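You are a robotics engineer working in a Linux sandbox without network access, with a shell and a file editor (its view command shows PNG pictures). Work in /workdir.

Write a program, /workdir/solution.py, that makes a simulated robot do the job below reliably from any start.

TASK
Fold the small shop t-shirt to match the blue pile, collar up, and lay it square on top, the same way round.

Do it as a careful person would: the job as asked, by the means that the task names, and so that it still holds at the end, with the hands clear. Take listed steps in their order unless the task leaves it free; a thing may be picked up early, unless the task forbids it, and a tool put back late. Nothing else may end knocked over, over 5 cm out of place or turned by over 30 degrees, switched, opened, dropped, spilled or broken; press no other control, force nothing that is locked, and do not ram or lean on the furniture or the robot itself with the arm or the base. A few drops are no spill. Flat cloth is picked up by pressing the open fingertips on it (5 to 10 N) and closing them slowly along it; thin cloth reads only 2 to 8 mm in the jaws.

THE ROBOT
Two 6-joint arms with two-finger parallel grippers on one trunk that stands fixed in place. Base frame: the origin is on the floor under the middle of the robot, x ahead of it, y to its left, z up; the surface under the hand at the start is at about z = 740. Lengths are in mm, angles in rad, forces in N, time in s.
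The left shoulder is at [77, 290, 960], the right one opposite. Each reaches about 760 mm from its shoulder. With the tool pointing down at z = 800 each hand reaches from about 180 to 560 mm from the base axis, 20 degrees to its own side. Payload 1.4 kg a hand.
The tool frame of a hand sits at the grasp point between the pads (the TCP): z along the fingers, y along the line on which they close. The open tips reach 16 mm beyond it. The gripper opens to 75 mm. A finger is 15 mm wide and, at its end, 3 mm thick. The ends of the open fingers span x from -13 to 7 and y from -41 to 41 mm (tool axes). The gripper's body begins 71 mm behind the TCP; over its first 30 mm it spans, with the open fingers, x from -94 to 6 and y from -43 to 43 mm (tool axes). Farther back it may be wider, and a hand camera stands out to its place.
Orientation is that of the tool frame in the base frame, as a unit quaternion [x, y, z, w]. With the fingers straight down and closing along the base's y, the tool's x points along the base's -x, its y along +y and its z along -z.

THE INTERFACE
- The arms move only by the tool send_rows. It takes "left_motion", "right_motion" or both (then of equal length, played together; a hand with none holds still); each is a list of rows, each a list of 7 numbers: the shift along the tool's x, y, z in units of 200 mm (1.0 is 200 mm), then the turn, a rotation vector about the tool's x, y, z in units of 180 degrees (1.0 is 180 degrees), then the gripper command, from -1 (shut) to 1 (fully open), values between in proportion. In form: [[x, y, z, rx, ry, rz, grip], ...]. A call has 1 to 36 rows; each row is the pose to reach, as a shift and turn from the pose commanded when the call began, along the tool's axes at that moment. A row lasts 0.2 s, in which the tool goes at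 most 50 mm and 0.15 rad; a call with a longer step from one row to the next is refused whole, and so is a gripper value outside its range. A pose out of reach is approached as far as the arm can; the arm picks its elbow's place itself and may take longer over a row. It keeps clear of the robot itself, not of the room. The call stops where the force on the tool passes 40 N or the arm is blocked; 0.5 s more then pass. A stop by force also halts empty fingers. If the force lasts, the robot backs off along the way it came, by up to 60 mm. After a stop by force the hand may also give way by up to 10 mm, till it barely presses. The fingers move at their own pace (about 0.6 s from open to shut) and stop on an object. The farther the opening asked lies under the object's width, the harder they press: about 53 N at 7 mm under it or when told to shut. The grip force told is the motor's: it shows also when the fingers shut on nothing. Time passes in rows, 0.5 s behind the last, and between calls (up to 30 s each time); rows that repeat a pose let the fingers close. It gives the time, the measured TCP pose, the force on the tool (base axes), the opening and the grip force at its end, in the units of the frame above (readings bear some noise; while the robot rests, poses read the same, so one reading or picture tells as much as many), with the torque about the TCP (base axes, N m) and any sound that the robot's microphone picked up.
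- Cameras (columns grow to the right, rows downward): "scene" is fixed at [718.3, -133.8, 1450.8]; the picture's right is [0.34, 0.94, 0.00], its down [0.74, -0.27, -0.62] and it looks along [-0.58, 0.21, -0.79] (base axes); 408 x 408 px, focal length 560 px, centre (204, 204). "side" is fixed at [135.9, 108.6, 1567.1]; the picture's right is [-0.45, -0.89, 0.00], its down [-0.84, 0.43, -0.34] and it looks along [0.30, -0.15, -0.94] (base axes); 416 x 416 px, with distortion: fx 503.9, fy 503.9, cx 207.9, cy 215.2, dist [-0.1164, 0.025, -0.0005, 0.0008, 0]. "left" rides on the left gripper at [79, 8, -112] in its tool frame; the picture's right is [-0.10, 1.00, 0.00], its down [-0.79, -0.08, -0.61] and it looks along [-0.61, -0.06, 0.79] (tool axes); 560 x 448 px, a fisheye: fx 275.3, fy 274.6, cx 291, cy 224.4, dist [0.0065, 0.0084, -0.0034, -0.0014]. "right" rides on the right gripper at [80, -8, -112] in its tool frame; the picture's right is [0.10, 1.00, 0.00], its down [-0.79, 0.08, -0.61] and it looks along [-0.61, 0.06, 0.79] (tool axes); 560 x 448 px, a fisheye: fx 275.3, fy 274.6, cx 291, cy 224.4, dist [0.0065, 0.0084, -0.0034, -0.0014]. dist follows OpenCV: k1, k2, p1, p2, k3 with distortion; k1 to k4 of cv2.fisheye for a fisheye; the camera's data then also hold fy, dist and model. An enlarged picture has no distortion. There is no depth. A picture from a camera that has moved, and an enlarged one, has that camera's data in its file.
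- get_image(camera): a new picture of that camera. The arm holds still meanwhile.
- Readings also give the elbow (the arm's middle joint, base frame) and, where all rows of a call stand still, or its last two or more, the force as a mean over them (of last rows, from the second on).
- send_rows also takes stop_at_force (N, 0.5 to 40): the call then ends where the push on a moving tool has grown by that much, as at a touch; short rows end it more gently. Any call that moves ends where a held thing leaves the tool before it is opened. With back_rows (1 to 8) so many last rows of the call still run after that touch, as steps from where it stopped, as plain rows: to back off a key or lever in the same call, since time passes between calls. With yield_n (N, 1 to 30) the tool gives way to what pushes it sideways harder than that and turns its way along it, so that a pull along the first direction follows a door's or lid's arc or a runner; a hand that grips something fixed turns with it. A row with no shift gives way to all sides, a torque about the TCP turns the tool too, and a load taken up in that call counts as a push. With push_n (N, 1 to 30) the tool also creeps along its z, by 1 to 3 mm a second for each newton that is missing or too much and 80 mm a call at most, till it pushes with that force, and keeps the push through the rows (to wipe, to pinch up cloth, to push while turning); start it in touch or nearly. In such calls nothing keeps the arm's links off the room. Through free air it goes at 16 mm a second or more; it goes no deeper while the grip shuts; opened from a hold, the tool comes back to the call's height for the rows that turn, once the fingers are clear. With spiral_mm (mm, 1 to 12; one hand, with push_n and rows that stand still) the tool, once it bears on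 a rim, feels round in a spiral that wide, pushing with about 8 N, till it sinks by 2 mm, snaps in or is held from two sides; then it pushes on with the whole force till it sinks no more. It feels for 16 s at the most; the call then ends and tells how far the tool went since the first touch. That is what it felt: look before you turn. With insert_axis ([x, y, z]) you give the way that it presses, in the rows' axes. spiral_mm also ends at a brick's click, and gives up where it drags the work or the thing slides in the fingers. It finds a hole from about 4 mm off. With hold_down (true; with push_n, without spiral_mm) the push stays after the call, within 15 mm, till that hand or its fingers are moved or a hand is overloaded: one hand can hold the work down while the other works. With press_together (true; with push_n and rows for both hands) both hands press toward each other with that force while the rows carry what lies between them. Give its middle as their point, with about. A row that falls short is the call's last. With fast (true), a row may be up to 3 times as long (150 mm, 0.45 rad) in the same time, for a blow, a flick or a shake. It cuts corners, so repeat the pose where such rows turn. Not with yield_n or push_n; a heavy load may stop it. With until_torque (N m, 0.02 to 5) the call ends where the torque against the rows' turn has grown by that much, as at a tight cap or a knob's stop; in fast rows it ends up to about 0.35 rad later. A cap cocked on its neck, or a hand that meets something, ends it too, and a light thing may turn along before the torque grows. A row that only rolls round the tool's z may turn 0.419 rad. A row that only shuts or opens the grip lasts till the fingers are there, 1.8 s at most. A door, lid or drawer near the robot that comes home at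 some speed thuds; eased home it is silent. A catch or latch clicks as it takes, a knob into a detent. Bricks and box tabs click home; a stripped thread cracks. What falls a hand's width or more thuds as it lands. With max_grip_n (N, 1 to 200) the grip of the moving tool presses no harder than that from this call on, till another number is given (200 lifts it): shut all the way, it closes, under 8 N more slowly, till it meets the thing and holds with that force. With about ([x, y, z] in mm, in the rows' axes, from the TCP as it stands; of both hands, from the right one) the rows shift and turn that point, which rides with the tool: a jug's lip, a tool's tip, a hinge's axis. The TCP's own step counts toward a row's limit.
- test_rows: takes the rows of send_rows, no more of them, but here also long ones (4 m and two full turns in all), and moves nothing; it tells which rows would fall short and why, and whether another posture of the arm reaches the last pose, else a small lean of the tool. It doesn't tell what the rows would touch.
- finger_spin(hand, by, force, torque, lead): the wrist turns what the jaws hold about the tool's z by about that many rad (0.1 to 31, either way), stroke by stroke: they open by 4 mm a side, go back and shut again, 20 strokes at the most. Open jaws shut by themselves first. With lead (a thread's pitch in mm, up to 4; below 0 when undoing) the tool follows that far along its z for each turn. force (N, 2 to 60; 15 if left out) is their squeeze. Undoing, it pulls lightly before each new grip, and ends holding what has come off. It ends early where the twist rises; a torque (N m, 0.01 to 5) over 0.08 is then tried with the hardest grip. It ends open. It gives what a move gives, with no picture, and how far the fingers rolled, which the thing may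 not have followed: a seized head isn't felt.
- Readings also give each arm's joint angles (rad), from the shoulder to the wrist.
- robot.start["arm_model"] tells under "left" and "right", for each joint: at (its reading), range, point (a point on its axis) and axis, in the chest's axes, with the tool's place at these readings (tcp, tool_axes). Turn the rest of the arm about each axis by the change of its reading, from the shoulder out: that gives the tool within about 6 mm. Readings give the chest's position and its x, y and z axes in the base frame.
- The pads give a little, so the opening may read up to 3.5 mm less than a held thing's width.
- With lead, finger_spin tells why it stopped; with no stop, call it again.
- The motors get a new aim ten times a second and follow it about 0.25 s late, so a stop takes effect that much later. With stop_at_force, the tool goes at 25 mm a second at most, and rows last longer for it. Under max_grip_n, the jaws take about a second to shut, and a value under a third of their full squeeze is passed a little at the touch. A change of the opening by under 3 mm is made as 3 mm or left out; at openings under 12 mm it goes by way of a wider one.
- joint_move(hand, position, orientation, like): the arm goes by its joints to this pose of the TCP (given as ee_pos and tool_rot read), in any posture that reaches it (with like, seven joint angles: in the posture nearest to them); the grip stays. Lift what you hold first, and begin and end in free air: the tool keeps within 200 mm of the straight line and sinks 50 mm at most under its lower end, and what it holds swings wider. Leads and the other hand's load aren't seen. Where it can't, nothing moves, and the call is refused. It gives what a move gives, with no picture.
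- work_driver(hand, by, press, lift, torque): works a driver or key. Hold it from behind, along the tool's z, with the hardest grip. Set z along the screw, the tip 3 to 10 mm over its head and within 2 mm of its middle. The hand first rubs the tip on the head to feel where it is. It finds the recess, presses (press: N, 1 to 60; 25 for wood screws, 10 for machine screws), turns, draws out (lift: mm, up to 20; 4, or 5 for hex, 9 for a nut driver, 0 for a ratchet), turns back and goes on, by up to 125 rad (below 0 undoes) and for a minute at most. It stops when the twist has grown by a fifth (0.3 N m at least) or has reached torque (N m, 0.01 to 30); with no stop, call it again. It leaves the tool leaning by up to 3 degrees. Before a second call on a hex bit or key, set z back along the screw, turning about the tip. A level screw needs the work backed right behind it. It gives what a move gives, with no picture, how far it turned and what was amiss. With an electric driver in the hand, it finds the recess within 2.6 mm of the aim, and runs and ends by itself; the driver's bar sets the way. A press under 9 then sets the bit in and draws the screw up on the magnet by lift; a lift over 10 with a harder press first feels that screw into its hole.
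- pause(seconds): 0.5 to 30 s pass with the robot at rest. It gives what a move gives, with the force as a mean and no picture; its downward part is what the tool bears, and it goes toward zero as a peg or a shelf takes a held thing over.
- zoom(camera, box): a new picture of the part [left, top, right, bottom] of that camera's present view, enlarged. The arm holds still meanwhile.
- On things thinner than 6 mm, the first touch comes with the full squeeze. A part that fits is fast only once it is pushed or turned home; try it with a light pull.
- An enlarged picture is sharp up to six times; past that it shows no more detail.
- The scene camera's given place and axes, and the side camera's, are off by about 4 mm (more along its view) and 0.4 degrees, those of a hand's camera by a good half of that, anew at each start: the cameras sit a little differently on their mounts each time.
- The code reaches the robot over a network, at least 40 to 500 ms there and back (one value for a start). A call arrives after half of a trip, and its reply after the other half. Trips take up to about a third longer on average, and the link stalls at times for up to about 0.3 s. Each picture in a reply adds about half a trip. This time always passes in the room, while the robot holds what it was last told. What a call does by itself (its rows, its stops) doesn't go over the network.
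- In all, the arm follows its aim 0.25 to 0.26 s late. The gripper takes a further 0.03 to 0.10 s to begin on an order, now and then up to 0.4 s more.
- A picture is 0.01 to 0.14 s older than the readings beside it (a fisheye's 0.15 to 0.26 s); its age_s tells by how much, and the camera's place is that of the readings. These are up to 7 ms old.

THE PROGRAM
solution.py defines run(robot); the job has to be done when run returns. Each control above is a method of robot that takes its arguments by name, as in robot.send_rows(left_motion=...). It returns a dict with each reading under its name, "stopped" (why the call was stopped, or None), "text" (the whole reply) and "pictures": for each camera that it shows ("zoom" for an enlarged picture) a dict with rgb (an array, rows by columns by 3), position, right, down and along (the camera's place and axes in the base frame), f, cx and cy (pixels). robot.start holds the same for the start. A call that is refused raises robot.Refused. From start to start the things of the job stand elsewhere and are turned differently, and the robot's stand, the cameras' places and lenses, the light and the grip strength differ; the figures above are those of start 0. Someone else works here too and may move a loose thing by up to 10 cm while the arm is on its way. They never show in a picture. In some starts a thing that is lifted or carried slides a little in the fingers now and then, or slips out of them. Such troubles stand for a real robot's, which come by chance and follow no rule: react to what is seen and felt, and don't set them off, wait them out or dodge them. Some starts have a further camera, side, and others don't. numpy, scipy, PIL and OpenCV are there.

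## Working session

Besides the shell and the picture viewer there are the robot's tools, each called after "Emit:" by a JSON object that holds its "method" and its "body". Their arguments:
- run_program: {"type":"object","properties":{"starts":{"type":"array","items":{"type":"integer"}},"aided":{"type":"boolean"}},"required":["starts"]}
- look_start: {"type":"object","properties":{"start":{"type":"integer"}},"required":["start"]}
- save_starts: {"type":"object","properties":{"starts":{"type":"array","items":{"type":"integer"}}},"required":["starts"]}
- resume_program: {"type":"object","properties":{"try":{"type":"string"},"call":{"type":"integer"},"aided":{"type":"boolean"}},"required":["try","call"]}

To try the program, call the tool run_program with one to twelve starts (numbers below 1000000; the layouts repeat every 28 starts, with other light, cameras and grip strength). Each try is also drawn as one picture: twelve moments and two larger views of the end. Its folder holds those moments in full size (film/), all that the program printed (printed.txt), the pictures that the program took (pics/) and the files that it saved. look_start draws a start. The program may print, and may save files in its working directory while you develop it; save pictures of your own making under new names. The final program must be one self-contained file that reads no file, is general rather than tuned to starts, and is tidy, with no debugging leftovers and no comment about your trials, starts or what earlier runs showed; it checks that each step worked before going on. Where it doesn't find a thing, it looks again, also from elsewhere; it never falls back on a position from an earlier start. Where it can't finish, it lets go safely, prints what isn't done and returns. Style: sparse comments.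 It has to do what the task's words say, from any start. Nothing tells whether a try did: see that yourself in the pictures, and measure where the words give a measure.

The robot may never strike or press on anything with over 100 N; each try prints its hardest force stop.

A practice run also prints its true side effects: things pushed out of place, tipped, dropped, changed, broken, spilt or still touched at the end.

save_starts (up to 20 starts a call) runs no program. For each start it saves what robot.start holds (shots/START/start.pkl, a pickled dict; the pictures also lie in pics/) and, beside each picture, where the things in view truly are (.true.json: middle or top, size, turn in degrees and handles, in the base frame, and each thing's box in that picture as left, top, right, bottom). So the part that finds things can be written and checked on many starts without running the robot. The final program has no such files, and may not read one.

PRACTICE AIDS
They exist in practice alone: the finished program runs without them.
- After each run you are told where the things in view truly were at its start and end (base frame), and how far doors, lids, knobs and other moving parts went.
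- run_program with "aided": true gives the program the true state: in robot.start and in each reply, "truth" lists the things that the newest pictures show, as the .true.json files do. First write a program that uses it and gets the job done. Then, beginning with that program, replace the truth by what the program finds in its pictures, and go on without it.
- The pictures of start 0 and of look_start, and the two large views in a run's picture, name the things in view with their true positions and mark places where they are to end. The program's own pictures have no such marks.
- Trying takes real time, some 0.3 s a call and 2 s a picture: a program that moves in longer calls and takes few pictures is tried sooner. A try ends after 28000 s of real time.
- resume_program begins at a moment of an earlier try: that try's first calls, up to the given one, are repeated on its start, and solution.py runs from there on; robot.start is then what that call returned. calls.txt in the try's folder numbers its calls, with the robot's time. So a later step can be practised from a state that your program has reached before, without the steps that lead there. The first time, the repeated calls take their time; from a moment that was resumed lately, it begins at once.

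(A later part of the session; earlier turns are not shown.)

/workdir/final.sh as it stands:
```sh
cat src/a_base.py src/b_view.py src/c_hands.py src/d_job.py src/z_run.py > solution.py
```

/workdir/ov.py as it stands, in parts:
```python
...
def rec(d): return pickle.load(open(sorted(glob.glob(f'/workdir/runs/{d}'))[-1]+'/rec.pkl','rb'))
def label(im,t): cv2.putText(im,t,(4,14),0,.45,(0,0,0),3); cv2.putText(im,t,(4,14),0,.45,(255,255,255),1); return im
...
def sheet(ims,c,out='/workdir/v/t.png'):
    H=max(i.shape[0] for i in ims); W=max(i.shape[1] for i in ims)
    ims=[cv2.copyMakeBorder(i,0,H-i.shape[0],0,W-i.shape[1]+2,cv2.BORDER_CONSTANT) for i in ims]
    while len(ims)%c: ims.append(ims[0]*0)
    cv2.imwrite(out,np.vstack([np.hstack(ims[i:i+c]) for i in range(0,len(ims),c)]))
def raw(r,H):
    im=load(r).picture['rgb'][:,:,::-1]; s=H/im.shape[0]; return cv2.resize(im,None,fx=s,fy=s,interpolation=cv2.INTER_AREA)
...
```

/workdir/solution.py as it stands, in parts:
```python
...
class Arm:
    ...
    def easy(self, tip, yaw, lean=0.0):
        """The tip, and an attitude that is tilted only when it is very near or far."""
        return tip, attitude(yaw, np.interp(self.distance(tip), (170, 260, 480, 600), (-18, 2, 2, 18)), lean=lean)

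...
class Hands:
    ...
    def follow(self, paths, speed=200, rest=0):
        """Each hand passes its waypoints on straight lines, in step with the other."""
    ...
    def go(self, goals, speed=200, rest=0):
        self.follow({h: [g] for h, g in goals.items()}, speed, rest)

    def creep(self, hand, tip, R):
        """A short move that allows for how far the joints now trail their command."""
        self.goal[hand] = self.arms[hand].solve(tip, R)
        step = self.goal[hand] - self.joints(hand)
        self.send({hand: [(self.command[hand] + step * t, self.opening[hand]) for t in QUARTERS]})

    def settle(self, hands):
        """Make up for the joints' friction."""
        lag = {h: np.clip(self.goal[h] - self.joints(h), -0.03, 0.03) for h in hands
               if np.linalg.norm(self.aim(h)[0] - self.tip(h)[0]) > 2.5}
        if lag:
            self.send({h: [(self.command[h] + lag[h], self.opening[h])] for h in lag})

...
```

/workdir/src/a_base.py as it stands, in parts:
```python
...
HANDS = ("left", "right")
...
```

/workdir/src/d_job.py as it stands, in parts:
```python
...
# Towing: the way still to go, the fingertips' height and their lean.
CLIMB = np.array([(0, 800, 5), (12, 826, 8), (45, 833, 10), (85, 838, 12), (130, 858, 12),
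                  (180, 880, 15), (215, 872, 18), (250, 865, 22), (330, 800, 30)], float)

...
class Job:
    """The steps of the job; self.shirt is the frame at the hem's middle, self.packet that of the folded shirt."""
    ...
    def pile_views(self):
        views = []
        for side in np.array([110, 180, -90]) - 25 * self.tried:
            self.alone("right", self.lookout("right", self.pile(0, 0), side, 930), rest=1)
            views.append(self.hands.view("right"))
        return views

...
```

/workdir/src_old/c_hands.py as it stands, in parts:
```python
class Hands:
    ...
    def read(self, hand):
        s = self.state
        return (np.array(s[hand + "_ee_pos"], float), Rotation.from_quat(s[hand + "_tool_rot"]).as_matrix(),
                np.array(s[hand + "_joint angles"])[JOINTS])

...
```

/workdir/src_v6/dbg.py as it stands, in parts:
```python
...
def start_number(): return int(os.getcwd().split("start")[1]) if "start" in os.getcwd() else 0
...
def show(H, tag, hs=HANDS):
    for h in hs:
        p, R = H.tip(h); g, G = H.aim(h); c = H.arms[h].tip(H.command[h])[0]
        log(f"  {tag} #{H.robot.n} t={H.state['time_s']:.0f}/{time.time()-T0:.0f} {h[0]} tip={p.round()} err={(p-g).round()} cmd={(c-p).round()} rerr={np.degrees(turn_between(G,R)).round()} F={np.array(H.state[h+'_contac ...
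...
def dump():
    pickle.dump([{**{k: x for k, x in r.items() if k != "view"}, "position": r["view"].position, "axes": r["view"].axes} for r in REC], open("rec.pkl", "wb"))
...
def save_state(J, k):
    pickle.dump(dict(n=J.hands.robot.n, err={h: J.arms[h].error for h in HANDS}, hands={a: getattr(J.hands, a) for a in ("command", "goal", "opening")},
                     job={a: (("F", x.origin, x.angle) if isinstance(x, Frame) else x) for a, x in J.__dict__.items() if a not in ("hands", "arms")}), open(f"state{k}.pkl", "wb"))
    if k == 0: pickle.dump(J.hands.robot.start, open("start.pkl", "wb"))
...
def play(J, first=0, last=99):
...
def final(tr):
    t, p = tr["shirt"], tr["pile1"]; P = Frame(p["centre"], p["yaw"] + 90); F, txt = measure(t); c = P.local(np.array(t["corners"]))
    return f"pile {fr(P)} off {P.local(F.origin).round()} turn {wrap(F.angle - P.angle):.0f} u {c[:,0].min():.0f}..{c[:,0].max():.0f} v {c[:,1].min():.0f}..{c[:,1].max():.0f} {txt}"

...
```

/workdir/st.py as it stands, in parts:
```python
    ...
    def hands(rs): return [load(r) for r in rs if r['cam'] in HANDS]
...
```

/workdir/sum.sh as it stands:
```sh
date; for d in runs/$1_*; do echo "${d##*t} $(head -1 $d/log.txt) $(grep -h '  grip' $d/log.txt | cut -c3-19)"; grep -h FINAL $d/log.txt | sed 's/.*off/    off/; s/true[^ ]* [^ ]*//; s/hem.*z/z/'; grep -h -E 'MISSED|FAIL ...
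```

```bash
cd /workdir && python3 - <<'E'
s=open('src/d_job.py').read()
s=s.replace("""CLIMB = np.array([(0, 800, 5), (12, 826, 8), (45, 833, 10), (85, 838, 12), (130, 858, 12),
                  (180, 880, 15), (215, 872, 18), (250, 865, 22), (330, 800, 30)], float)""","""CLIMB = np.array([(0, 800, 5), (12, 826, 8), (45, 848, 10), (85, 865, 12), (130, 878, 12),
                  (180, 882, 12), (215, 872, 15), (250, 865, 22), (330, 800, 30)], float)""")
open('src/d_job.py','w').write(s)
E
cat > src/f2.py <<'E'

def stroke(J, a, b, z, yaw=-45, lean=25):
    H, P, hand = J.hands, J.pile, "right"; arm = J.arms[hand]
    def pose(p, z): return (*arm.easy(P(*p, z), P.angle + yaw, lean), 0)
    H.follow({hand: [pose(a, 870), pose(a, z + 14)]}, 150); H.settle([hand])
    a, b = np.array(a), np.array(b)
    for t in (.25, .5, .75, 1):
        H.creep(hand, *pose(a + (b - a) * t, z)[:2]); show(H, "stroke", [hand])
    H.go({hand: pose(b, 870)})
def run(robot):
    z = (806, 799)[start_number() % 2]
    log("stroke", z)
    J = Job(Spy(robot)); play(J, 0, 11)
    if TAG[0] != "11": return
    TAG[0] = "12"; J.pile_views(); log("   FINAL", final(J.hands.robot.truth)); log("-- 12 call", J.hands.robot.n); save_state(J, 12)
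    stroke(J, (-15, -15), (-115, -115), z)
    TAG[0] = "13"; J.pile_views(); log("   FINAL", final(J.hands.robot.truth)); dump()
E
python3 build.py f2; python3 -m py_compile solution.py; cat dryall.sh; python3 -c "
print([644+l for l in (7,19,25,27,8,3,4,13,15,16,1,12)])"
```

```text
cat /tmp/ls | tr ' ' '\n' | xargs -P2 -I{} sh -c 'python3 dry.py {} > /tmp/dry{}.txt 2>&1'; for s in $(cat /tmp/ls); do awk -v s=$s '/^==/{k=$2} />>|strain|FAILED|Error/{print s, k, $0}' /tmp/dry$s.txt | cut -c1-90 | awk '!($3=="strain" && $4<21)' | head -6; done
[651, 663, 669, 671, 652, 647, 648, 657, 659, 660, 645, 656]
```

Emit:
{"method": "run_program", "body": {"starts": [651,663,669,671,652,647,648,657,659,660,645,656], "aided": true}}

```text
start 651: the program ran to its end; ended at 474 s after 274 calls; force stops 0; side effects: none; picture: runs/073_start651/film.png
truly, at the start (base frame, mm): small shop t-shirt middle [520.0, 143.0, 742.0], its own corners (two of the hem, then the upper outer ends) [[287.0, -73.0, 742.0], [238.0, 289.0, 743.0], [608.0, 433.0, 743.0], [683.0, -111.0, 743.0]], the middle of its top edge [742.0, 174.0, 742.0], 100% lying open
truly, at the end (base frame, mm): small shop t-shirt middle [513.0, -452.0, 787.0], its own corners (two of the hem, then the upper outer ends) [[616.0, -379.0, 795.0], [632.0, -476.0, 805.0], [512.0, -438.0, 787.0], [548.0, -480.0, 795.0]], the middle of its top edge [627.0, -456.0, 801.0], 27% lying open; folded blue t-shirt middle [554.0, -400.0, 771.0], turned -82.0 degrees; folded blue t-shirt middle [565.0, -389.0, 750.0], turned -85.0 degrees

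start 663: the program ran to its end; ended at 498 s after 277 calls; force stops 0; side effects: none; picture: runs/073_start663/film.png
truly, at the start (base frame, mm): small shop t-shirt middle [547.0, 82.0, 742.0], its own corners (two of the hem, then the upper outer ends) [[301.0, -119.0, 742.0], [275.0, 245.0, 743.0], [653.0, 365.0, 743.0], [694.0, -183.0, 743.0]], the middle of its top edge [770.0, 98.0, 742.0], 100% lying open
truly, at the end (base frame, mm): small shop t-shirt middle [502.0, -469.0, 786.0], its own corners (two of the hem, then the upper outer ends) [[645.0, -441.0, 792.0], [594.0, -566.0, 798.0], [497.0, -557.0, 755.0], [559.0, -383.0, 790.0]], the middle of its top edge [590.0, -530.0, 796.0], 30% lying open; folded blue t-shirt middle [534.0, -435.0, 771.0], turned -108.0 degrees; folded blue t-shirt middle [544.0, -434.0, 750.0], turned -110.0 degrees

start 669: the program ran to its end; ended at 443 s after 305 calls; force stops 0; side effects: none; picture: runs/073_start669/film.png
truly, at the start (base frame, mm): small shop t-shirt middle [501.0, 48.0, 742.0], its own corners (two of the hem, then the upper outer ends) [[286.0, -185.0, 742.0], [208.0, 171.0, 743.0], [567.0, 343.0, 743.0], [683.0, -193.0, 743.0]], the middle of its top edge [720.0, 96.0, 742.0], 100% lying open
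truly, at the end (base frame, mm): small shop t-shirt middle [434.0, -433.0, 793.0], its own corners (two of the hem, then the upper outer ends) [[548.0, -441.0, 791.0], [522.0, -507.0, 792.0], [419.0, -503.0, 789.0], [439.0, -427.0, 809.0]], the middle of its top edge [522.0, -494.0, 791.0], 26% lying open; folded blue t-shirt middle [496.0, -419.0, 771.0], turned -118.0 degrees; folded blue t-shirt middle [506.0, -416.0, 750.0], turned -121.0 degrees

start 671: the program ran to its end; ended at 419 s after 270 calls; force stops 0; side effects: none; picture: runs/073_start671/film.png
truly, at the start (base frame, mm): small shop t-shirt middle [554.0, 101.0, 742.0], its own corners (two of the hem, then the upper outer ends) [[314.0, -107.0, 742.0], [277.0, 256.0, 743.0], [652.0, 387.0, 743.0], [708.0, -159.0, 743.0]], the middle of its top edge [777.0, 124.0, 742.0], 100% lying open
truly, at the end (base frame, mm): small shop t-shirt middle [494.0, -329.0, 775.0], its own corners (two of the hem, then the upper outer ends) [[510.0, -122.0, 751.0], [624.0, -242.0, 756.0], [470.0, -518.0, 779.0], [508.0, -191.0, 748.0]], the middle of its top edge [588.0, -444.0, 783.0], 41% lying open; folded blue t-shirt middle [510.0, -421.0, 771.0], turned -115.0 degrees; folded blue t-shirt middle [520.0, -416.0, 750.0], turned -118.0 degrees

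start 652: the program ran to its end; ended at 387 s after 252 calls; force stops 0; side effects: none; picture: runs/073_start652/film.png
truly, at the start (base frame, mm): small shop t-shirt middle [479.0, -76.0, 742.0], its own corners (two of the hem, then the upper outer ends) [[306.0, -341.0, 742.0], [171.0, -3.0, 743.0], [495.0, 226.0, 743.0], [699.0, -283.0, 743.0]], the middle of its top edge [687.0, 8.0, 742.0], 100% lying open; folded blue t-shirt middle [442.0, -534.0, 771.0], turned -88.0 degrees; folded blue t-shirt middle [451.0, -528.0, 750.0], turned -90.0 degrees
truly, at the end (base frame, mm): small shop t-shirt middle [425.0, -557.0, 795.0], its own corners (two of the hem, then the upper outer ends) [[537.0, -504.0, 789.0], [541.0, -574.0, 798.0], [450.0, -624.0, 793.0], [432.0, -465.0, 792.0]], the middle of its top edge [532.0, -569.0, 799.0], 28% lying open; folded blue t-shirt middle [442.0, -534.0, 771.0], turned -88.0 degrees; folded blue t-shirt middle [451.0, -528.0, 750.0], turned -90.0 degrees; red pack middle [413.0, 720.0, 751.0], turned 0.0 degrees; laptop charger middle [298.0, 815.0, 753.0], turned -90.0 degrees; blue mouse middle [383.0, 815.0, 754.0], turned -90.0 degrees

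start 647: the program ran to its end; ended at 531 s after 268 calls; force stops 0; side effects: none; picture: runs/073_start647/film.png
truly, at the start (base frame, mm): small shop t-shirt middle [555.0, 155.0, 742.0], its own corners (two of the hem, then the upper outer ends) [[289.0, -19.0, 742.0], [302.0, 346.0, 743.0], [691.0, 425.0, 743.0], [673.0, -124.0, 743.0]], the middle of its top edge [779.0, 147.0, 742.0], 100% lying open
truly, at the end (base frame, mm): small shop t-shirt middle [431.0, -420.0, 792.0], its own corners (two of the hem, then the upper outer ends) [[565.0, -420.0, 792.0], [536.0, -512.0, 795.0], [432.0, -476.0, 794.0], [485.0, -361.0, 791.0]], the middle of its top edge [519.0, -458.0, 787.0], 30% lying open; folded blue t-shirt middle [462.0, -398.0, 771.0], turned -114.0 degrees; folded blue t-shirt middle [472.0, -394.0, 750.0], turned -117.0 degrees

start 648: the program ran to its end; ended at 499 s after 271 calls; force stops 0; side effects: none; picture: runs/073_start648/film.png
truly, at the start (base frame, mm): small shop t-shirt middle [535.0, -62.0, 742.0], its own corners (two of the hem, then the upper outer ends) [[272.0, -239.0, 742.0], [279.0, 125.0, 743.0], [667.0, 210.0, 743.0], [657.0, -339.0, 743.0]], the middle of its top edge [759.0, -66.0, 742.0], 100% lying open
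truly, at the end (base frame, mm): small shop t-shirt middle [441.0, -568.0, 790.0], its own corners (two of the hem, then the upper outer ends) [[585.0, -541.0, 792.0], [545.0, -630.0, 789.0], [470.0, -576.0, 788.0], [467.0, -609.0, 797.0]], the middle of its top edge [520.0, -646.0, 801.0], 29% lying open; folded blue t-shirt middle [469.0, -550.0, 771.0], turned -103.0 degrees; folded blue t-shirt middle [479.0, -552.0, 750.0], turned -106.0 degrees; red pack middle [463.0, 770.0, 751.0], turned 0.0 degrees

start 657: the program ran to its end; ended at 451 s after 260 calls; force stops 0; side effects: none; picture: runs/073_start657/film.png
truly, at the start (base frame, mm): small shop t-shirt middle [500.0, -27.0, 742.0], its own corners (two of the hem, then the upper outer ends) [[272.0, -248.0, 742.0], [215.0, 112.0, 743.0], [582.0, 265.0, 743.0], [669.0, -278.0, 743.0]], the middle of its top edge [721.0, 9.0, 742.0], 100% lying open; folded blue t-shirt middle [482.0, -499.0, 771.0], turned -88.0 degrees
truly, at the end (base frame, mm): small shop t-shirt middle [461.0, -515.0, 794.0], its own corners (two of the hem, then the upper outer ends) [[584.0, -445.0, 794.0], [562.0, -533.0, 796.0], [502.0, -599.0, 795.0], [504.0, -424.0, 794.0]], the middle of its top edge [568.0, -533.0, 797.0], 29% lying open; folded blue t-shirt middle [482.0, -499.0, 771.0], turned -88.0 degrees; folded blue t-shirt middle [491.0, -493.0, 750.0], turned -90.0 degrees; red pack middle [463.0, 770.0, 751.0], turned 0.0 degrees

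start 659: the program ran to its end; ended at 463 s after 276 calls; force stops 0; side effects: none; picture: runs/073_start659/film.png
truly, at the start (base frame, mm): small shop t-shirt middle [480.0, 123.0, 742.0], its own corners (two of the hem, then the upper outer ends) [[205.0, -36.0, 742.0], [237.0, 328.0, 743.0], [630.0, 386.0, 743.0], [583.0, -161.0, 743.0]], the middle of its top edge [703.0, 104.0, 742.0], 100% lying open; folded blue t-shirt middle [416.0, -400.0, 771.0], turned -114.0 degrees; folded blue t-shirt middle [426.0, -396.0, 750.0], turned -116.0 degrees
truly, at the end (base frame, mm): small shop t-shirt middle [411.0, -406.0, 794.0], its own corners (two of the hem, then the upper outer ends) [[544.0, -416.0, 789.0], [498.0, -472.0, 795.0], [434.0, -430.0, 789.0], [408.0, -459.0, 795.0]], the middle of its top edge [509.0, -457.0, 796.0], 28% lying open; folded blue t-shirt middle [416.0, -400.0, 771.0], turned -114.0 degrees; folded blue t-shirt middle [426.0, -396.0, 750.0], turned -116.0 degrees

start 660: the program ran to its end; ended at 430 s after 269 calls; force stops 0; side effects: none; picture: runs/073_start660/film.png
truly, at the start (base frame, mm): small shop t-shirt middle [537.0, 105.0, 742.0], its own corners (two of the hem, then the upper outer ends) [[312.0, -119.0, 742.0], [250.0, 241.0, 743.0], [616.0, 396.0, 743.0], [708.0, -145.0, 743.0]], the middle of its top edge [758.0, 142.0, 742.0], 100% lying open; folded blue t-shirt middle [440.0, -367.0, 771.0], turned -98.0 degrees; folded blue t-shirt middle [449.0, -371.0, 750.0], turned -101.0 degrees
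truly, at the end (base frame, mm): small shop t-shirt middle [429.0, -387.0, 793.0], its own corners (two of the hem, then the upper outer ends) [[555.0, -358.0, 799.0], [534.0, -463.0, 789.0], [452.0, -431.0, 787.0], [466.0, -386.0, 787.0]], the middle of its top edge [532.0, -395.0, 798.0], 29% lying open; folded blue t-shirt middle [440.0, -367.0, 771.0], turned -98.0 degrees; folded blue t-shirt middle [449.0, -371.0, 750.0], turned -101.0 degrees

start 645: the program ran to its end; ended at 408 s after 254 calls; force stops 0; side effects: none; picture: runs/073_start645/film.png
truly, at the start (base frame, mm): small shop t-shirt middle [505.0, -23.0, 742.0], its own corners (two of the hem, then the upper outer ends) [[236.0, -192.0, 742.0], [255.0, 172.0, 743.0], [646.0, 244.0, 743.0], [617.0, -304.0, 743.0]], the middle of its top edge [729.0, -35.0, 742.0], 100% lying open; folded blue t-shirt middle [424.0, -450.0, 771.0], turned -70.0 degrees; folded blue t-shirt middle [433.0, -438.0, 750.0], turned -73.0 degrees
truly, at the end (base frame, mm): small shop t-shirt middle [414.0, -458.0, 794.0], its own corners (two of the hem, then the upper outer ends) [[522.0, -373.0, 800.0], [501.0, -440.0, 786.0], [461.0, -504.0, 797.0], [416.0, -450.0, 794.0]], the middle of its top edge [513.0, -449.0, 787.0], 29% lying open; folded blue t-shirt middle [424.0, -450.0, 771.0], turned -70.0 degrees; folded blue t-shirt middle [433.0, -438.0, 750.0], turned -73.0 degrees; red pack middle [463.0, 770.0, 751.0], turned 0.0 degrees

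start 656: the program ran to its end; ended at 451 s after 278 calls; force stops 0; side effects: none; picture: runs/073_start656/film.png
truly, at the start (base frame, mm): small shop t-shirt middle [506.0, 65.0, 742.0], its own corners (two of the hem, then the upper outer ends) [[248.0, -120.0, 742.0], [245.0, 245.0, 743.0], [631.0, 341.0, 743.0], [635.0, -208.0, 743.0]], the middle of its top edge [730.0, 67.0, 742.0], 100% lying open; folded blue t-shirt middle [414.0, -452.0, 771.0], turned -88.0 degrees; folded blue t-shirt middle [422.0, -447.0, 750.0], turned -91.0 degrees
truly, at the end (base frame, mm): small shop t-shirt middle [407.0, -454.0, 794.0], its own corners (two of the hem, then the upper outer ends) [[519.0, -408.0, 792.0], [513.0, -503.0, 791.0], [444.0, -426.0, 786.0], [422.0, -484.0, 793.0]], the middle of its top edge [521.0, -458.0, 790.0], 28% lying open; folded blue t-shirt middle [414.0, -452.0, 771.0], turned -88.0 degrees; folded blue t-shirt middle [422.0, -447.0, 750.0], turned -91.0 degrees
```

```bash
cd /workdir && sh sum.sh 073; python3 st.py 073 end; sed -n '/== 9/,$p' runs/073_start671/log.txt | cut -c1-170 | tail -50
```

```text
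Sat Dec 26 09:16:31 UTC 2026
645 stroke 799 grip [-22. -66.] 
    off [-3.  5.] turn -1 u -112..126 v -106..116  size 205x222 neck [104.  -9.] z 795 top 820
    off [-16.  -4.] turn -3 u -121..122 v -132..115  size 195x235 neck [101. -21.] z 794 top 825
647 stroke 799 grip [ 15. -73.] 
    off [ 9. -7.] turn 1 u -95..114 v -111..102  size 206x209 neck [92. 23.] z 795 top 829
    off [ -3. -17.] turn 6 u -112..113 v -121..100  size 219x200 neck [ 78. -22.] z 792 top 832
648 stroke 806 grip [  5. -63.] 
    off [2. 1.] turn -11 u -119..129 v -135..116  size 214x215 neck [110. -11.] z 794 top 824
    off [-24. -16.] turn -5 u -135..115 v -150..99  size 198x223 neck [100. -57.] z 790 top 828
651 stroke 799 grip [  5. -66.] 
    off [-3. -2.] turn 0 u -113..105 v -109..105  size 212x205 neck [113. -16.] z 795 top 821
    off [-44. -37.] turn 1 u -159..64 v -147..76  size 206x204 neck [108. -30.] z 787 top 817
652 stroke 806 grip [ -1. -59.] 
    off [ -5. -12.] turn -3 u -109..111 v -122..96  size 206x206 neck [105.  -7.] z 796 top 827
    off [-17. -19.] turn -2 u -122..106 v -134..87  size 208x209 neck [106. -14.] z 795 top 824
656 stroke 806 grip [-13. -58.] 
    off [-1. -2.] turn -2 u -111..113 v -118..105  size 210x213 neck [108.  -3.] z 795 top 830
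    off [-2. -2.] turn -3 u -111..113 v -118..105  size 210x213 neck [109.  -3.] z 794 top 825
657 stroke 799 grip [ -7. -59.] 
    off [-7.  2.] turn -0 u -115..108 v -111..114  size 214x218 neck [103. -17.] z 794 top 821
    off [-20.  -8.] turn 0 u -128..105 v -129..114  size 211x223 neck [104. -29.] z 794 top 818
659 stroke 799 grip [  1. -64.] 
    off [5. 2.] turn -1 u -105..127 v -101..105  size 215x203 neck [109.  -2.] z 794 top 822
    off [-2. -4.] turn -1 u -111..126 v -113..100  size 216x207 neck [111.  -7.] z 794 top 821
660 stroke 806 grip [ 10. -76.] 
    off [ -6. -23.] turn 3 u -111..112 v -124..85  size 209x200 neck [102.   4.] z 793 top 830
    off [ -7. -24.] turn 3 u -112..112 v -126..85  size 206x202 neck [102.   4.] z 793 top 832
663 stroke 799 grip [ 22. -81.] 
    off [  4. -12.] turn -5 u -111..123 v -132..98  size 214x215 neck [114.  -5.] z 792 top 814
    off [ -6. -26.] turn 3 u -118..107 v -132..88  size 219x210 neck [ 86. -51.] z 786 top 828
669 stroke 799 grip the fingers 
grip [ 27. -50.] 
    off [-7.  6.] turn 1 u -115..96 v -100..116  size 188x199 neck [104.  -8.] z 797 top 830
    off [-37. -37.] turn 3 u -146..52 v -146..83  size 173x215 neck [ 94. -23.] z 793 top 826
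  MISSED the fingers have no hold of the cloth
671 stroke 799 grip [ 27. -71.] 
    off [-18.  74.] turn -3 u -190..90 v -122..278  size 144x391 neck [104. -53.] z 776 top 818
    off [-23.  68.] turn -7 u -190..73 v -123..278  size 139x397 neck [110. -42.] z 775 top 815
  press  #187 t=283/1516 l tip=[420.  68. 747.] err=[  7.  -6. -21.] cmd=[ -5.   4. -15.] rerr=[-1. -1. -0.] F=[-1.  0.  6.] w=0.0
  press  #187 t=283/1516 r tip=[503. -64. 745.] err=[  5.   1. -23.] cmd=[ -2.  -2. -25.] rerr=[ 0. -0. -0.] F=[-2. -1.  5.] w=0.0
  slide [(array([505.,  80.]), array([-1.,  4.])), (array([415., -67.]), array([ 3., -2.]))]
  search (456,6)@69.2 0.92
  packet pic65 (458,9)@71.6 [234.6 205.6]
   true (464,11)@70.9 size 217x201 neck [114.   1.] hem [103.  38. 109. -34.] z 752 top 777
  press  #205 t=312/1763 l tip=[413.  86. 752.] err=[  2.  -3. -16.] cmd=[ -3.   4. -14.] rerr=[-1. -1.  0.] F=[-1. -0.  5.] w=0.0
  press  #205 t=312/1763 r tip=[510. -70. 750.] err=[  4.   2. -18.] cmd=[ -6.  -4. -23.] rerr=[ 1. -1. -0.] F=[-4. -1.  5.] w=0.0
  slide [(array([510.,  91.]), array([2., 4.])), (array([410., -78.]), array([ 1., -1.]))]
  search (462,6)@14.0 0.88
  packet pic69 (464,8)@13.8 [235.8 215.9]
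   true (468,8)@14.5 size 223x204 neck [113.  -3.] hem [109.  40. 105. -39.] z 752 top 777
-- 9 call 217 t=328/1928 pics 69 shirt (61,-65)@10.8 packet (464,8)@13.8 pile (499,-423)@-26.5
== 10 find the pile again
  search (504,-420)@-26.0 0.81
  print [-59.5   9.5]
-- 10 call 223 t=343/1942 pics 72 shirt (61,-65)@10.8 packet (464,8)@13.8 pile (500,-423)@-25.7
== 11 lay the shirt on the pile
  strain 9.1 [505. -81. 864.] q [14. 62. 40. 71. 57.  0.]
  strain 6.3 [505. -81. 804.] q [15. 69. 40. 67. 57. -1.]
  agree 0.90
  refit pic73 (-30, -100) [458. -96.] -> [2. 1.] -5.5 [238. 216.]
  reach 106
  settle #231 t=351/1957 r tip=[510. -84. 769.] err=[2. 1. 3.] cmd=[ 1.  1. -8.] rerr=[-0. -0. -0.] F=[-10.  -1.   1.] w=48.0
  press  #232 t=352/1964 r tip=[516. -82. 766.] err=[9. 3. 0.] cmd=[ -6.  -1. -16.] rerr=[ 0. -2. -1.] F=[ 1. -0.  2.] w=48.0
  close  #237 t=359/2018 r tip=[512. -57. 754.] err=[  4.  27. -11.] cmd=[ -5.   1. -16.] rerr=[ 1. -1. -1.] F=[-7. -2.  3.] w=8.4
  reach 107
  grip [ 27. -71.] size [237.7 215.7] before true (468,8)@14.5 size 223x204 neck [113.  -4.] hem [108.  41. 104. -40.] z 752 top 778
  carry #241 t=363/2073 r tip=[ 516. -250.  851.] err=[ -3.   7. -14.] cmd=[ 3. -7. 14.] rerr=[1. 2. 0.] F=[-0. -1. -3.] w=8.4
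  creep [ 0.  3. -3.] 
  creep [ 1. -2.  6.] 
  creep [-0. -3. 16.] 
  creep [-4.  1.  5.] 
  creep [ 0.  2. -1.] 
  creep [2. 3. 3.] 
  creep [2. 1. 5.] 
  settle #249 t=375/2193 r tip=[ 497. -506.  793.] err=[ 0. -0. -7.] cmd=[ -5. -11.  -8.] rerr=[0. 0. 0.] F=[-8.  5.  1.] w=8.4
  strain 8.1 [ 476. -551.  883.] q [-30.  56.  40.  75.  90.  -6.]
-- 11 call 251 t=383/2263 pics 79 shirt (61,-65)@10.8 packet (475,8)@8.2 pile (500,-423)@-25.7
   FINAL pile (510,-421)@-25.0 off [-18.  74.] turn -3 u -190..90 v -122..278 true (525,-347)@-28.4 size 144x391 neck [104. -53.] hem [-120.  191.   38.  140.] z 776 top 
-- 12 call 257
  creep [  2.   6. -12.] 
  stroke #260 t=403/2303 r tip=[ 448. -435.  787.] err=[  2.   6. -12.] cmd=[-6. -4.  2.] rerr=[ 2.  1. -1.] F=[ 4. -2.  1.] w=0.0
  creep [-2. -1. -5.] 
  stroke #261 t=404/2318 r tip=[ 411. -454.  794.] err=[-2. -1. -5.] cmd=[-4. -3.  7.] rerr=[ 0.  0. -0.] F=[ 4. -2. -1.] w=0.0
  creep [-1. -3. -1.] 
  stroke #262 t=406/2322 r tip=[ 379. -467.  798.] err=[-1. -3. -1.] cmd=[-3.  0.  7.] rerr=[-1.  0. -0.] F=[ 3. -3. -2.] w=0.0
  creep [ 1. -1.  0.] 
  stroke #263 t=407/2323 r tip=[ 348. -478.  799.] err=[ 1. -1.  0.] cmd=[-4.  2.  7.] rerr=[-0. -0.  0.] F=[ 4. -3. -2.] w=0.0
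   FINAL pile (510,-421)@-25.0 off [-23.  68.] turn -7 u -190..73 v -123..278 true (518,-349)@-32.4 size 139x397 neck [110. -42.] hem [-128.  188.   32.  147.] z 775 top 
```

View /workdir/v/t.png

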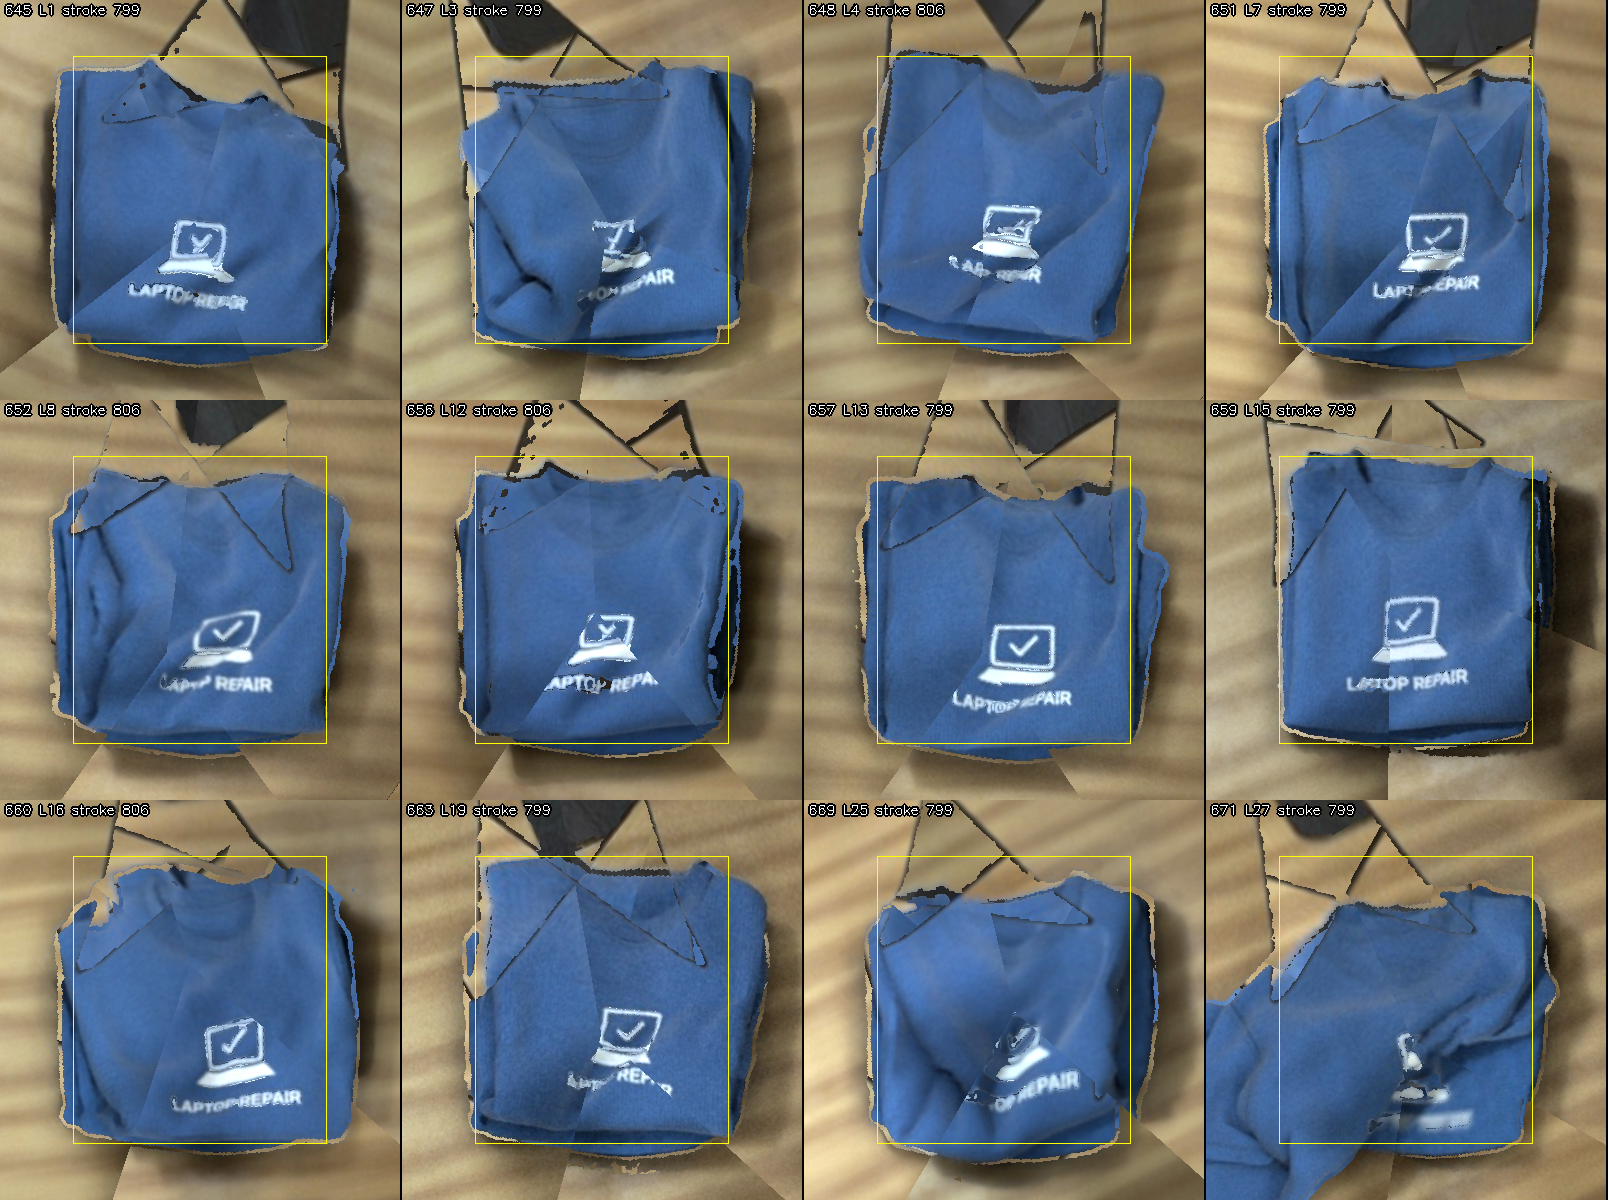

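```bash
cd /workdir && cat > tab4.py <<'E'
import glob,re,sys
rows=[]
for run in sys.argv[1:]:
  for d in sorted(glob.glob(f'runs/{run}_*')):
    try: L=open(d+'/log.txt').read()
    except: continue
    s=L[L.find('== 11'):]
    w=re.findall(r'close .*?w=([\d.]+)',s); g=re.findall(r'grip \[ *(-?\d+)\. +(-?\d+)',s); f=re.findall(r'FINAL.*off (\[.*?\]) turn (\S+) .*size (\S+) neck (\[.*?\]).*top (\d+)',s)
    pr=re.findall(r'press .*?tip=\[.*? (\d+)\.\].*?F=\[(.*?)\]',s)
    if g and f: rows.append((int(g[-1][0]),f"{d[5:8]} {d[-3:]} L{int(d.split('start')[1])%28:<2} grip {g[-1][0]:>3} {g[-1][1]} w {'/'.join(w):10} z {pr[-1][0]} off {f[0][0]:12} turn {f[0][1]:>3} {f[0][2]} neck {f[0][3]:12} top {f[0][4]}"))
for _,r in sorted(rows): print(r)
E
python3 tab4.py 057 058 059 073
```

```text
058 560 L0  grip -58 -67 w 7.9        z 759 off [-10.   4.]  turn   2 218x192 neck [104. -30.]  top 824
058 562 L2  grip -58 -68 w 5.2        z 753 off [-10.   7.]  turn   5 209x196 neck [101.  -2.]  top 830
058 578 L18 grip -44 -68 w 8.6        z 755 off [-10.   6.]  turn   2 209x211 neck [94. -8.]    top 820
059 602 L14 grip -40 -63 w 5.9        z 756 off [ 4. 13.]    turn  -2 206x223 neck [106. -13.]  top 822
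059 588 L0  grip -37 -65 w 6.2        z 756 off [-5. 10.]    turn   3 203x204 neck [104.  -4.]  top 823
058 583 L23 grip -34 -59 w 8.7        z 756 off [ 2. -2.]    turn  -1 217x201 neck [108.  -7.]  top 825
058 565 L5  grip -33 -70 w 8.7        z 756 off [-15.  -6.]  turn   4 207x198 neck [109.  -5.]  top 825
058 581 L21 grip -26 -62 w 8.8        z 758 off [-4. -2.]    turn   9 216x210 neck [ 98. -16.]  top 824
059 589 L1  grip -23 -72 w 5.5        z 752 off [ 2. -6.]    turn  -6 212x213 neck [111.   9.]  top 815
059 612 L24 grip -22 -61 w 8.7        z 754 off [-6. -1.]    turn   2 205x196 neck [93. -7.]    top 825
073 645 L1  grip -22 -66 w 6.5        z 753 off [-3.  5.]    turn  -1 205x222 neck [104.  -9.]  top 820
059 610 L22 grip -16 -62 w 7.6        z 753 off [ 5. -1.]    turn  -1 216x200 neck [104.  -6.]  top 822
073 656 L12 grip -13 -58 w 6.5        z 748 off [-1. -2.]    turn  -2 210x213 neck [108.  -3.]  top 830
059 596 L8  grip  -8 -60 w 7.7        z 754 off [4. 4.]      turn   1 211x192 neck [105. -20.]  top 824
073 657 L13 grip  -7 -59 w 9.9        z 754 off [-7.  2.]    turn  -0 214x218 neck [103. -17.]  top 821
058 582 L22 grip  -6 -67 w 9.0        z 756 off [ 0. -2.]    turn  -0 210x216 neck [100. -24.]  top 831
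059 603 L15 grip  -2 -70 w 8.7        z 751 off [10.  1.]    turn  -7 212x211 neck [109.  -8.]  top 821
059 595 L7  grip  -1 -72 w 7.4        z 753 off [2. 3.]      turn  -6 215x202 neck [101.  -6.]  top 823
073 652 L8  grip  -1 -59 w 9.9        z 757 off [ -5. -12.]  turn  -3 206x206 neck [105.  -7.]  top 827
073 659 L15 grip   1 -64 w 6.8        z 751 off [5. 2.]      turn  -1 215x203 neck [109.  -2.]  top 822
058 576 L16 grip   3 -68 w 7.6        z 756 off [-3.  1.]    turn   1 211x218 neck [97. -7.]    top 822
073 648 L4  grip   5 -63 w 8.0        z 758 off [2. 1.]      turn -11 214x215 neck [110. -11.]  top 824
073 651 L7  grip   5 -66 w 7.8        z 755 off [-3. -2.]    turn   0 212x205 neck [113. -16.]  top 821
058 586 L26 grip  10 -62 w 8.7        z 755 off [0. 3.]      turn  -2 216x207 neck [108.  -4.]  top 817
073 660 L16 grip  10 -76 w 7.6        z 760 off [ -6. -23.]  turn   3 209x200 neck [102.   4.]  top 830
073 647 L3  grip  15 -73 w 7.8        z 754 off [ 9. -7.]    turn   1 206x209 neck [92. 23.]    top 829
058 579 L19 grip  18 -72 w 7.2        z 758 off [2. 8.]      turn  -3 208x228 neck [104. -20.]  top 815
058 563 L3  grip  19 -65 w 8.6        z 753 off [10. -1.]    turn  -5 209x207 neck [101.   0.]  top 822
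059 613 L25 grip  20 -62 w 7.6        z 754 off [10.  8.]    turn   2 221x192 neck [112.  -4.]  top 816
059 615 L27 grip  22 -65 w 6.7        z 756 off [-1.  5.]    turn   2 192x216 neck [101. -14.]  top 824
073 663 L19 grip  22 -81 w 8.4        z 756 off [  4. -12.]  turn  -5 214x215 neck [114.  -5.]  top 814
058 587 L27 grip  24 -77 w 7.6        z 758 off [5. 7.]      turn   2 198x209 neck [100.   6.]  top 824
059 607 L19 grip  24 -66 w 8.6        z 756 off [4. 6.]      turn  -3 219x212 neck [107. -13.]  top 827
059 591 L3  grip  27 -65 w 5.1/7.4    z 751 off [5. 6.]      turn  -4 210x215 neck [102.  15.]  top 823
073 669 L25 grip  27 -50 w 4.2/7.5    z 747 off [-7.  6.]    turn   1 188x199 neck [104.  -8.]  top 830
073 671 L27 grip  27 -71 w 8.4        z 766 off [-18.  74.]  turn  -3 144x391 neck [104. -53.]  top 818
```

```bash
cd /workdir && python3 - <<'E'
from ov import *
ims=[]
for d in ('073_start671','073_start669'):
    R=rec(d); rs=[r for r in R if r['tag']=='11']
    print([r['cam'] for r in rs])
    ims+=[label(raw(r,300),d[-3:]+' '+r['cam']) for r in rs if r['cam'] in HANDS][-3:]
    f=sorted(glob.glob(f'runs/{d}/film/*'))[-3]; im=cv2.imread(f); ims.append(cv2.resize(im,None,fx=300/im.shape[0],fy=300/im.shape[0]))
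sheet(ims,4)
E
```

```text
['right', 'left', 'scene', 'side', 'left', 'scene', 'side']
['right', 'left', 'scene', 'side', 'left', 'right', 'scene', 'side', 'right', 'left', 'scene', 'side', 'left', 'scene', 'side']
```

View /workdir/v/t.png

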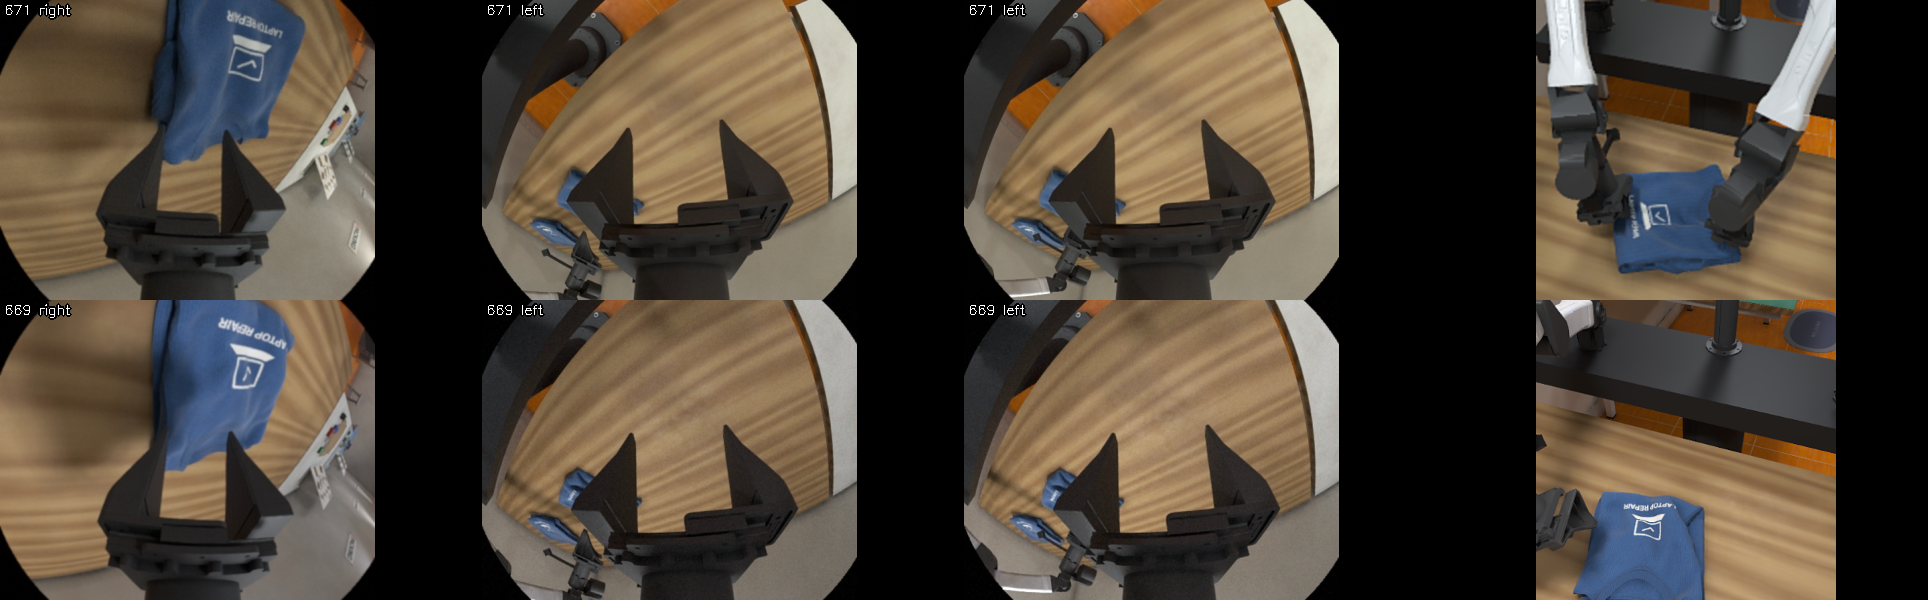

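```bash
cd /workdir && for s in 660 648 669 647; do sed -n '/== 10/,/-- 11/p' runs/073_start$s/log.txt | grep -v -E 'creep|agree|search|print|==' | cut -c1-150 | sed 's/t=[0-9/]* //'; echo; done
```

```text
-- 10 call 220 pics 72 shirt (48,-75)@11.0 packet (427,59)@357.3 pile (432,-368)@-8.4
  refit pic73 (-30, -100) [393. -40.] -> [5. 8.] 1.1 [235. 224.]
  reach 109
  settle #228 r tip=[435. -32. 770.] err=[3. 2. 4.] cmd=[ 1.  8. -4.] rerr=[-0. -1.  0.] F=[-5. -2.  1.] w=47.0
  press  #231 r tip=[438. -29. 760.] err=[ 7.  5. -6.] cmd=[ -3.   5. -13.] rerr=[ 1. -2.  0.] F=[-6. -4.  6.] w=47.0
  close  #236 r tip=[439.  -0. 757.] err=[ 8. 34. -9.] cmd=[ -3.   4. -13.] rerr=[ 2. -2.  1.] F=[-3. -3.  4.] w=7.6
  reach 118
  grip [ 10. -76.] size [235.  224.3] before true (427,50)@-2.9 size 219x205 neck [93. 20.] hem [112.  48. 117. -39.] z 752 top 787
  carry #240 r tip=[ 425. -198.  852.] err=[ -3.   4. -13.] cmd=[ 3. -4. 13.] rerr=[1. 1. 0.] F=[-1.  0. -1.] w=7.6
  settle #248 r tip=[ 442. -454.  801.] err=[ 5. -3.  1.] cmd=[ -7.  -8. -13.] rerr=[-0. -1.  0.] F=[1. 1. 3.] w=7.3
-- 11 call 250 pics 79 shirt (48,-75)@11.0 packet (431,67)@358.4 pile (432,-368)@-8.4

-- 10 call 224 pics 72 shirt (58,-22)@2.9 packet (430,-59)@14.1 pile (463,-551)@-16.3
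  refit pic73 (-30, -100) [ 425. -163.] -> [0. 2.] -0.2 [237. 208.]
  reach 102
  settle #232 r tip=[ 459. -148.  768.] err=[ 4. -2.  3.] cmd=[ -8.   5. -11.] rerr=[-0. -1. -0.] F=[ 1. -0.  1.] w=47.6
  press  #233 r tip=[ 460. -146.  758.] err=[ 4. -0. -8.] cmd=[ -8.   4. -11.] rerr=[ 0. -1. -0.] F=[ 2. -1.  3.] w=47.6
  close  #238 r tip=[ 450. -117.  757.] err=[-6. 29. -9.] cmd=[ -4.   2. -13.] rerr=[ 1. -0. -1.] F=[ 0. -1.  3.] w=8.0
  reach 102
  grip [  5. -63.] size [236.7 208. ] before true (427,-58)@15.3 size 216x200 neck [115.  -2.] hem [112.  31. 101. -33.] z 752 top 784
  carry #242 r tip=[ 487. -369.  868.] err=[3. 4. 3.] cmd=[-3. -4. -3.] rerr=[ 0. -1.  0.] F=[-8.  3. -2.] w=7.6
  settle #250 r tip=[ 455. -618.  802.] err=[-1.  2.  2.] cmd=[ -5. -17. -18.] rerr=[ 1. -0.  0.] F=[-5.  6.  3.] w=7.6
  strain 11.2 [ 441. -666.  892.] q [-43.  55.  40.  67.  86. -26.]
-- 11 call 252 pics 79 shirt (58,-22)@2.9 packet (430,-57)@13.9 pile (463,-551)@-16.3

-- 10 call 231 pics 72 shirt (64,-116)@16.7 packet (459,9)@17.2 pile (485,-424)@-30.2
  strain 8.0 [504. -74. 864.] q [16. 60. 40. 71. 56. -3.]
  refit pic73 (-30, -100) [460. -96.] -> [7. 0.] 2.0 [228. 207.]
  reach 102
  strain 6.8 [510. -71. 766.] q [17. 72. 40. 62. 57. -5.]
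  settle #239 r tip=[514. -71. 768.] err=[ 4. -0.  2.] cmd=[ -1.   4. -10.] rerr=[-0. -1. -0.] F=[-4. -2.  1.] w=47.7
  press  #240 r tip=[520. -69. 763.] err=[10.  2. -2.] cmd=[ -8.   2. -16.] rerr=[ 0. -3.  0.] F=[-1. -0.  2.] w=47.7
  MISSED the fingers have no hold of the cloth
  close the fingers have no hold of the cloth #244 r tip=[510. -49. 745.] err=[ -0.  22. -20.] cmd=[ -4.   2. -12.] rerr=[ 1. -2.  1.] F=[-
  grip the fingers have no hold of the cloth size [228. 207.] before true (472,17)@18.8 size 213x195 neck [106. -15.] hem [ 99.  20. 100. -36.] z 753 
  CLEAR 
  packet pic80 (459,9)@17.1 [228.4 207.8]
   true (470,12)@16.6 size 206x204 neck [110.  -6.] hem [102.  29. 104. -29.] z 753 top 783
  strain 8.0 [504. -74. 864.] q [16. 60. 40. 71. 56. -3.]
  refit pic81 (-30, -100) [460. -95.] -> [11. -2.] 2.8 [229. 209.]
  reach 105
  strain 8.0 [514. -71. 766.] q [17. 72. 40. 61. 57. -6.]
  settle #261 r tip=[515. -72. 763.] err=[ 1. -1. -3.] cmd=[ 4.  1. -9.] rerr=[-0. -0.  0.] F=[-7. -2.  1.] w=47.4
  press  #265 r tip=[518. -71. 747.] err=[  4.   0. -19.] cmd=[ -0.   0. -16.] rerr=[ 0. -1.  1.] F=[-10.  -2.   4.] w=47.4
  close  #272 r tip=[509. -30. 748.] err=[ -5.  41. -18.] cmd=[ -5.  -1. -17.] rerr=[ 1. -2.  1.] F=[-9. -4.  3.] w=7.5
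  reach 103
  grip [ 27. -50.] size [229.3 208.6] before true (469,16)@20.0 size 203x194 neck [108. -15.] hem [102.  19. 102. -35.] z 754 top 784
  carry #276 r tip=[ 502. -235.  848.] err=[ -4.   5. -17.] cmd=[ 4. -5. 17.] rerr=[1. 1. 2.] F=[ 0.  1. -3.] w=7.2
  settle #284 r tip=[ 486. -490.  800.] err=[-0. -0. -0.] cmd=[ -4. -10. -13.] rerr=[-0.  0.  0.] F=[-0.  1.  2.] w=7.2
-- 11 call 286 pics 87 shirt (64,-116)@16.7 packet (465,10)@19.9 pile (485,-424)@-30.2

-- 10 call 220 pics 72 shirt (72,15)@0.8 packet (430,30)@364.4 pile (450,-401)@-23.7
  refit pic73 (-30, -100) [408. -72.] -> [-7.  3.] -1.8 [234. 212.]
  reach 104
  settle #228 r tip=[450. -64. 766.] err=[ 1. -1.  0.] cmd=[ -7.   4. -12.] rerr=[-0. -0. -0.] F=[1. 0. 2.] w=48.2
  press  #230 r tip=[450. -62. 754.] err=[  1.   0. -12.] cmd=[ -7.   2. -13.] rerr=[-0. -0. -0.] F=[-1. -1.  4.] w=48.2
  close  #235 r tip=[445. -32. 751.] err=[ -5.  30. -14.] cmd=[ -2.  -0. -17.] rerr=[ 1.  1. -1.] F=[-4. -2.  5.] w=7.8
  reach 113
  grip [ 15. -73.] size [234.4 212. ] before true (440,31)@1.3 size 206x200 neck [88. 52.] hem [102.  25. 106. -37.] z 753 top 785
  carry #239 r tip=[ 472. -232.  851.] err=[ -3.   5. -14.] cmd=[ 3. -5. 14.] rerr=[1. 1. 0.] F=[-2.  0. -3.] w=7.6
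  settle #247 r tip=[ 437. -482.  800.] err=[-1.  0.  0.] cmd=[ -6.  -7. -15.] rerr=[0. 0. 0.] F=[-1.  3.  3.] w=7.6
-- 11 call 249 pics 79 shirt (72,15)@0.8 packet (426,32)@362.7 pile (450,-401)@-23.7
```

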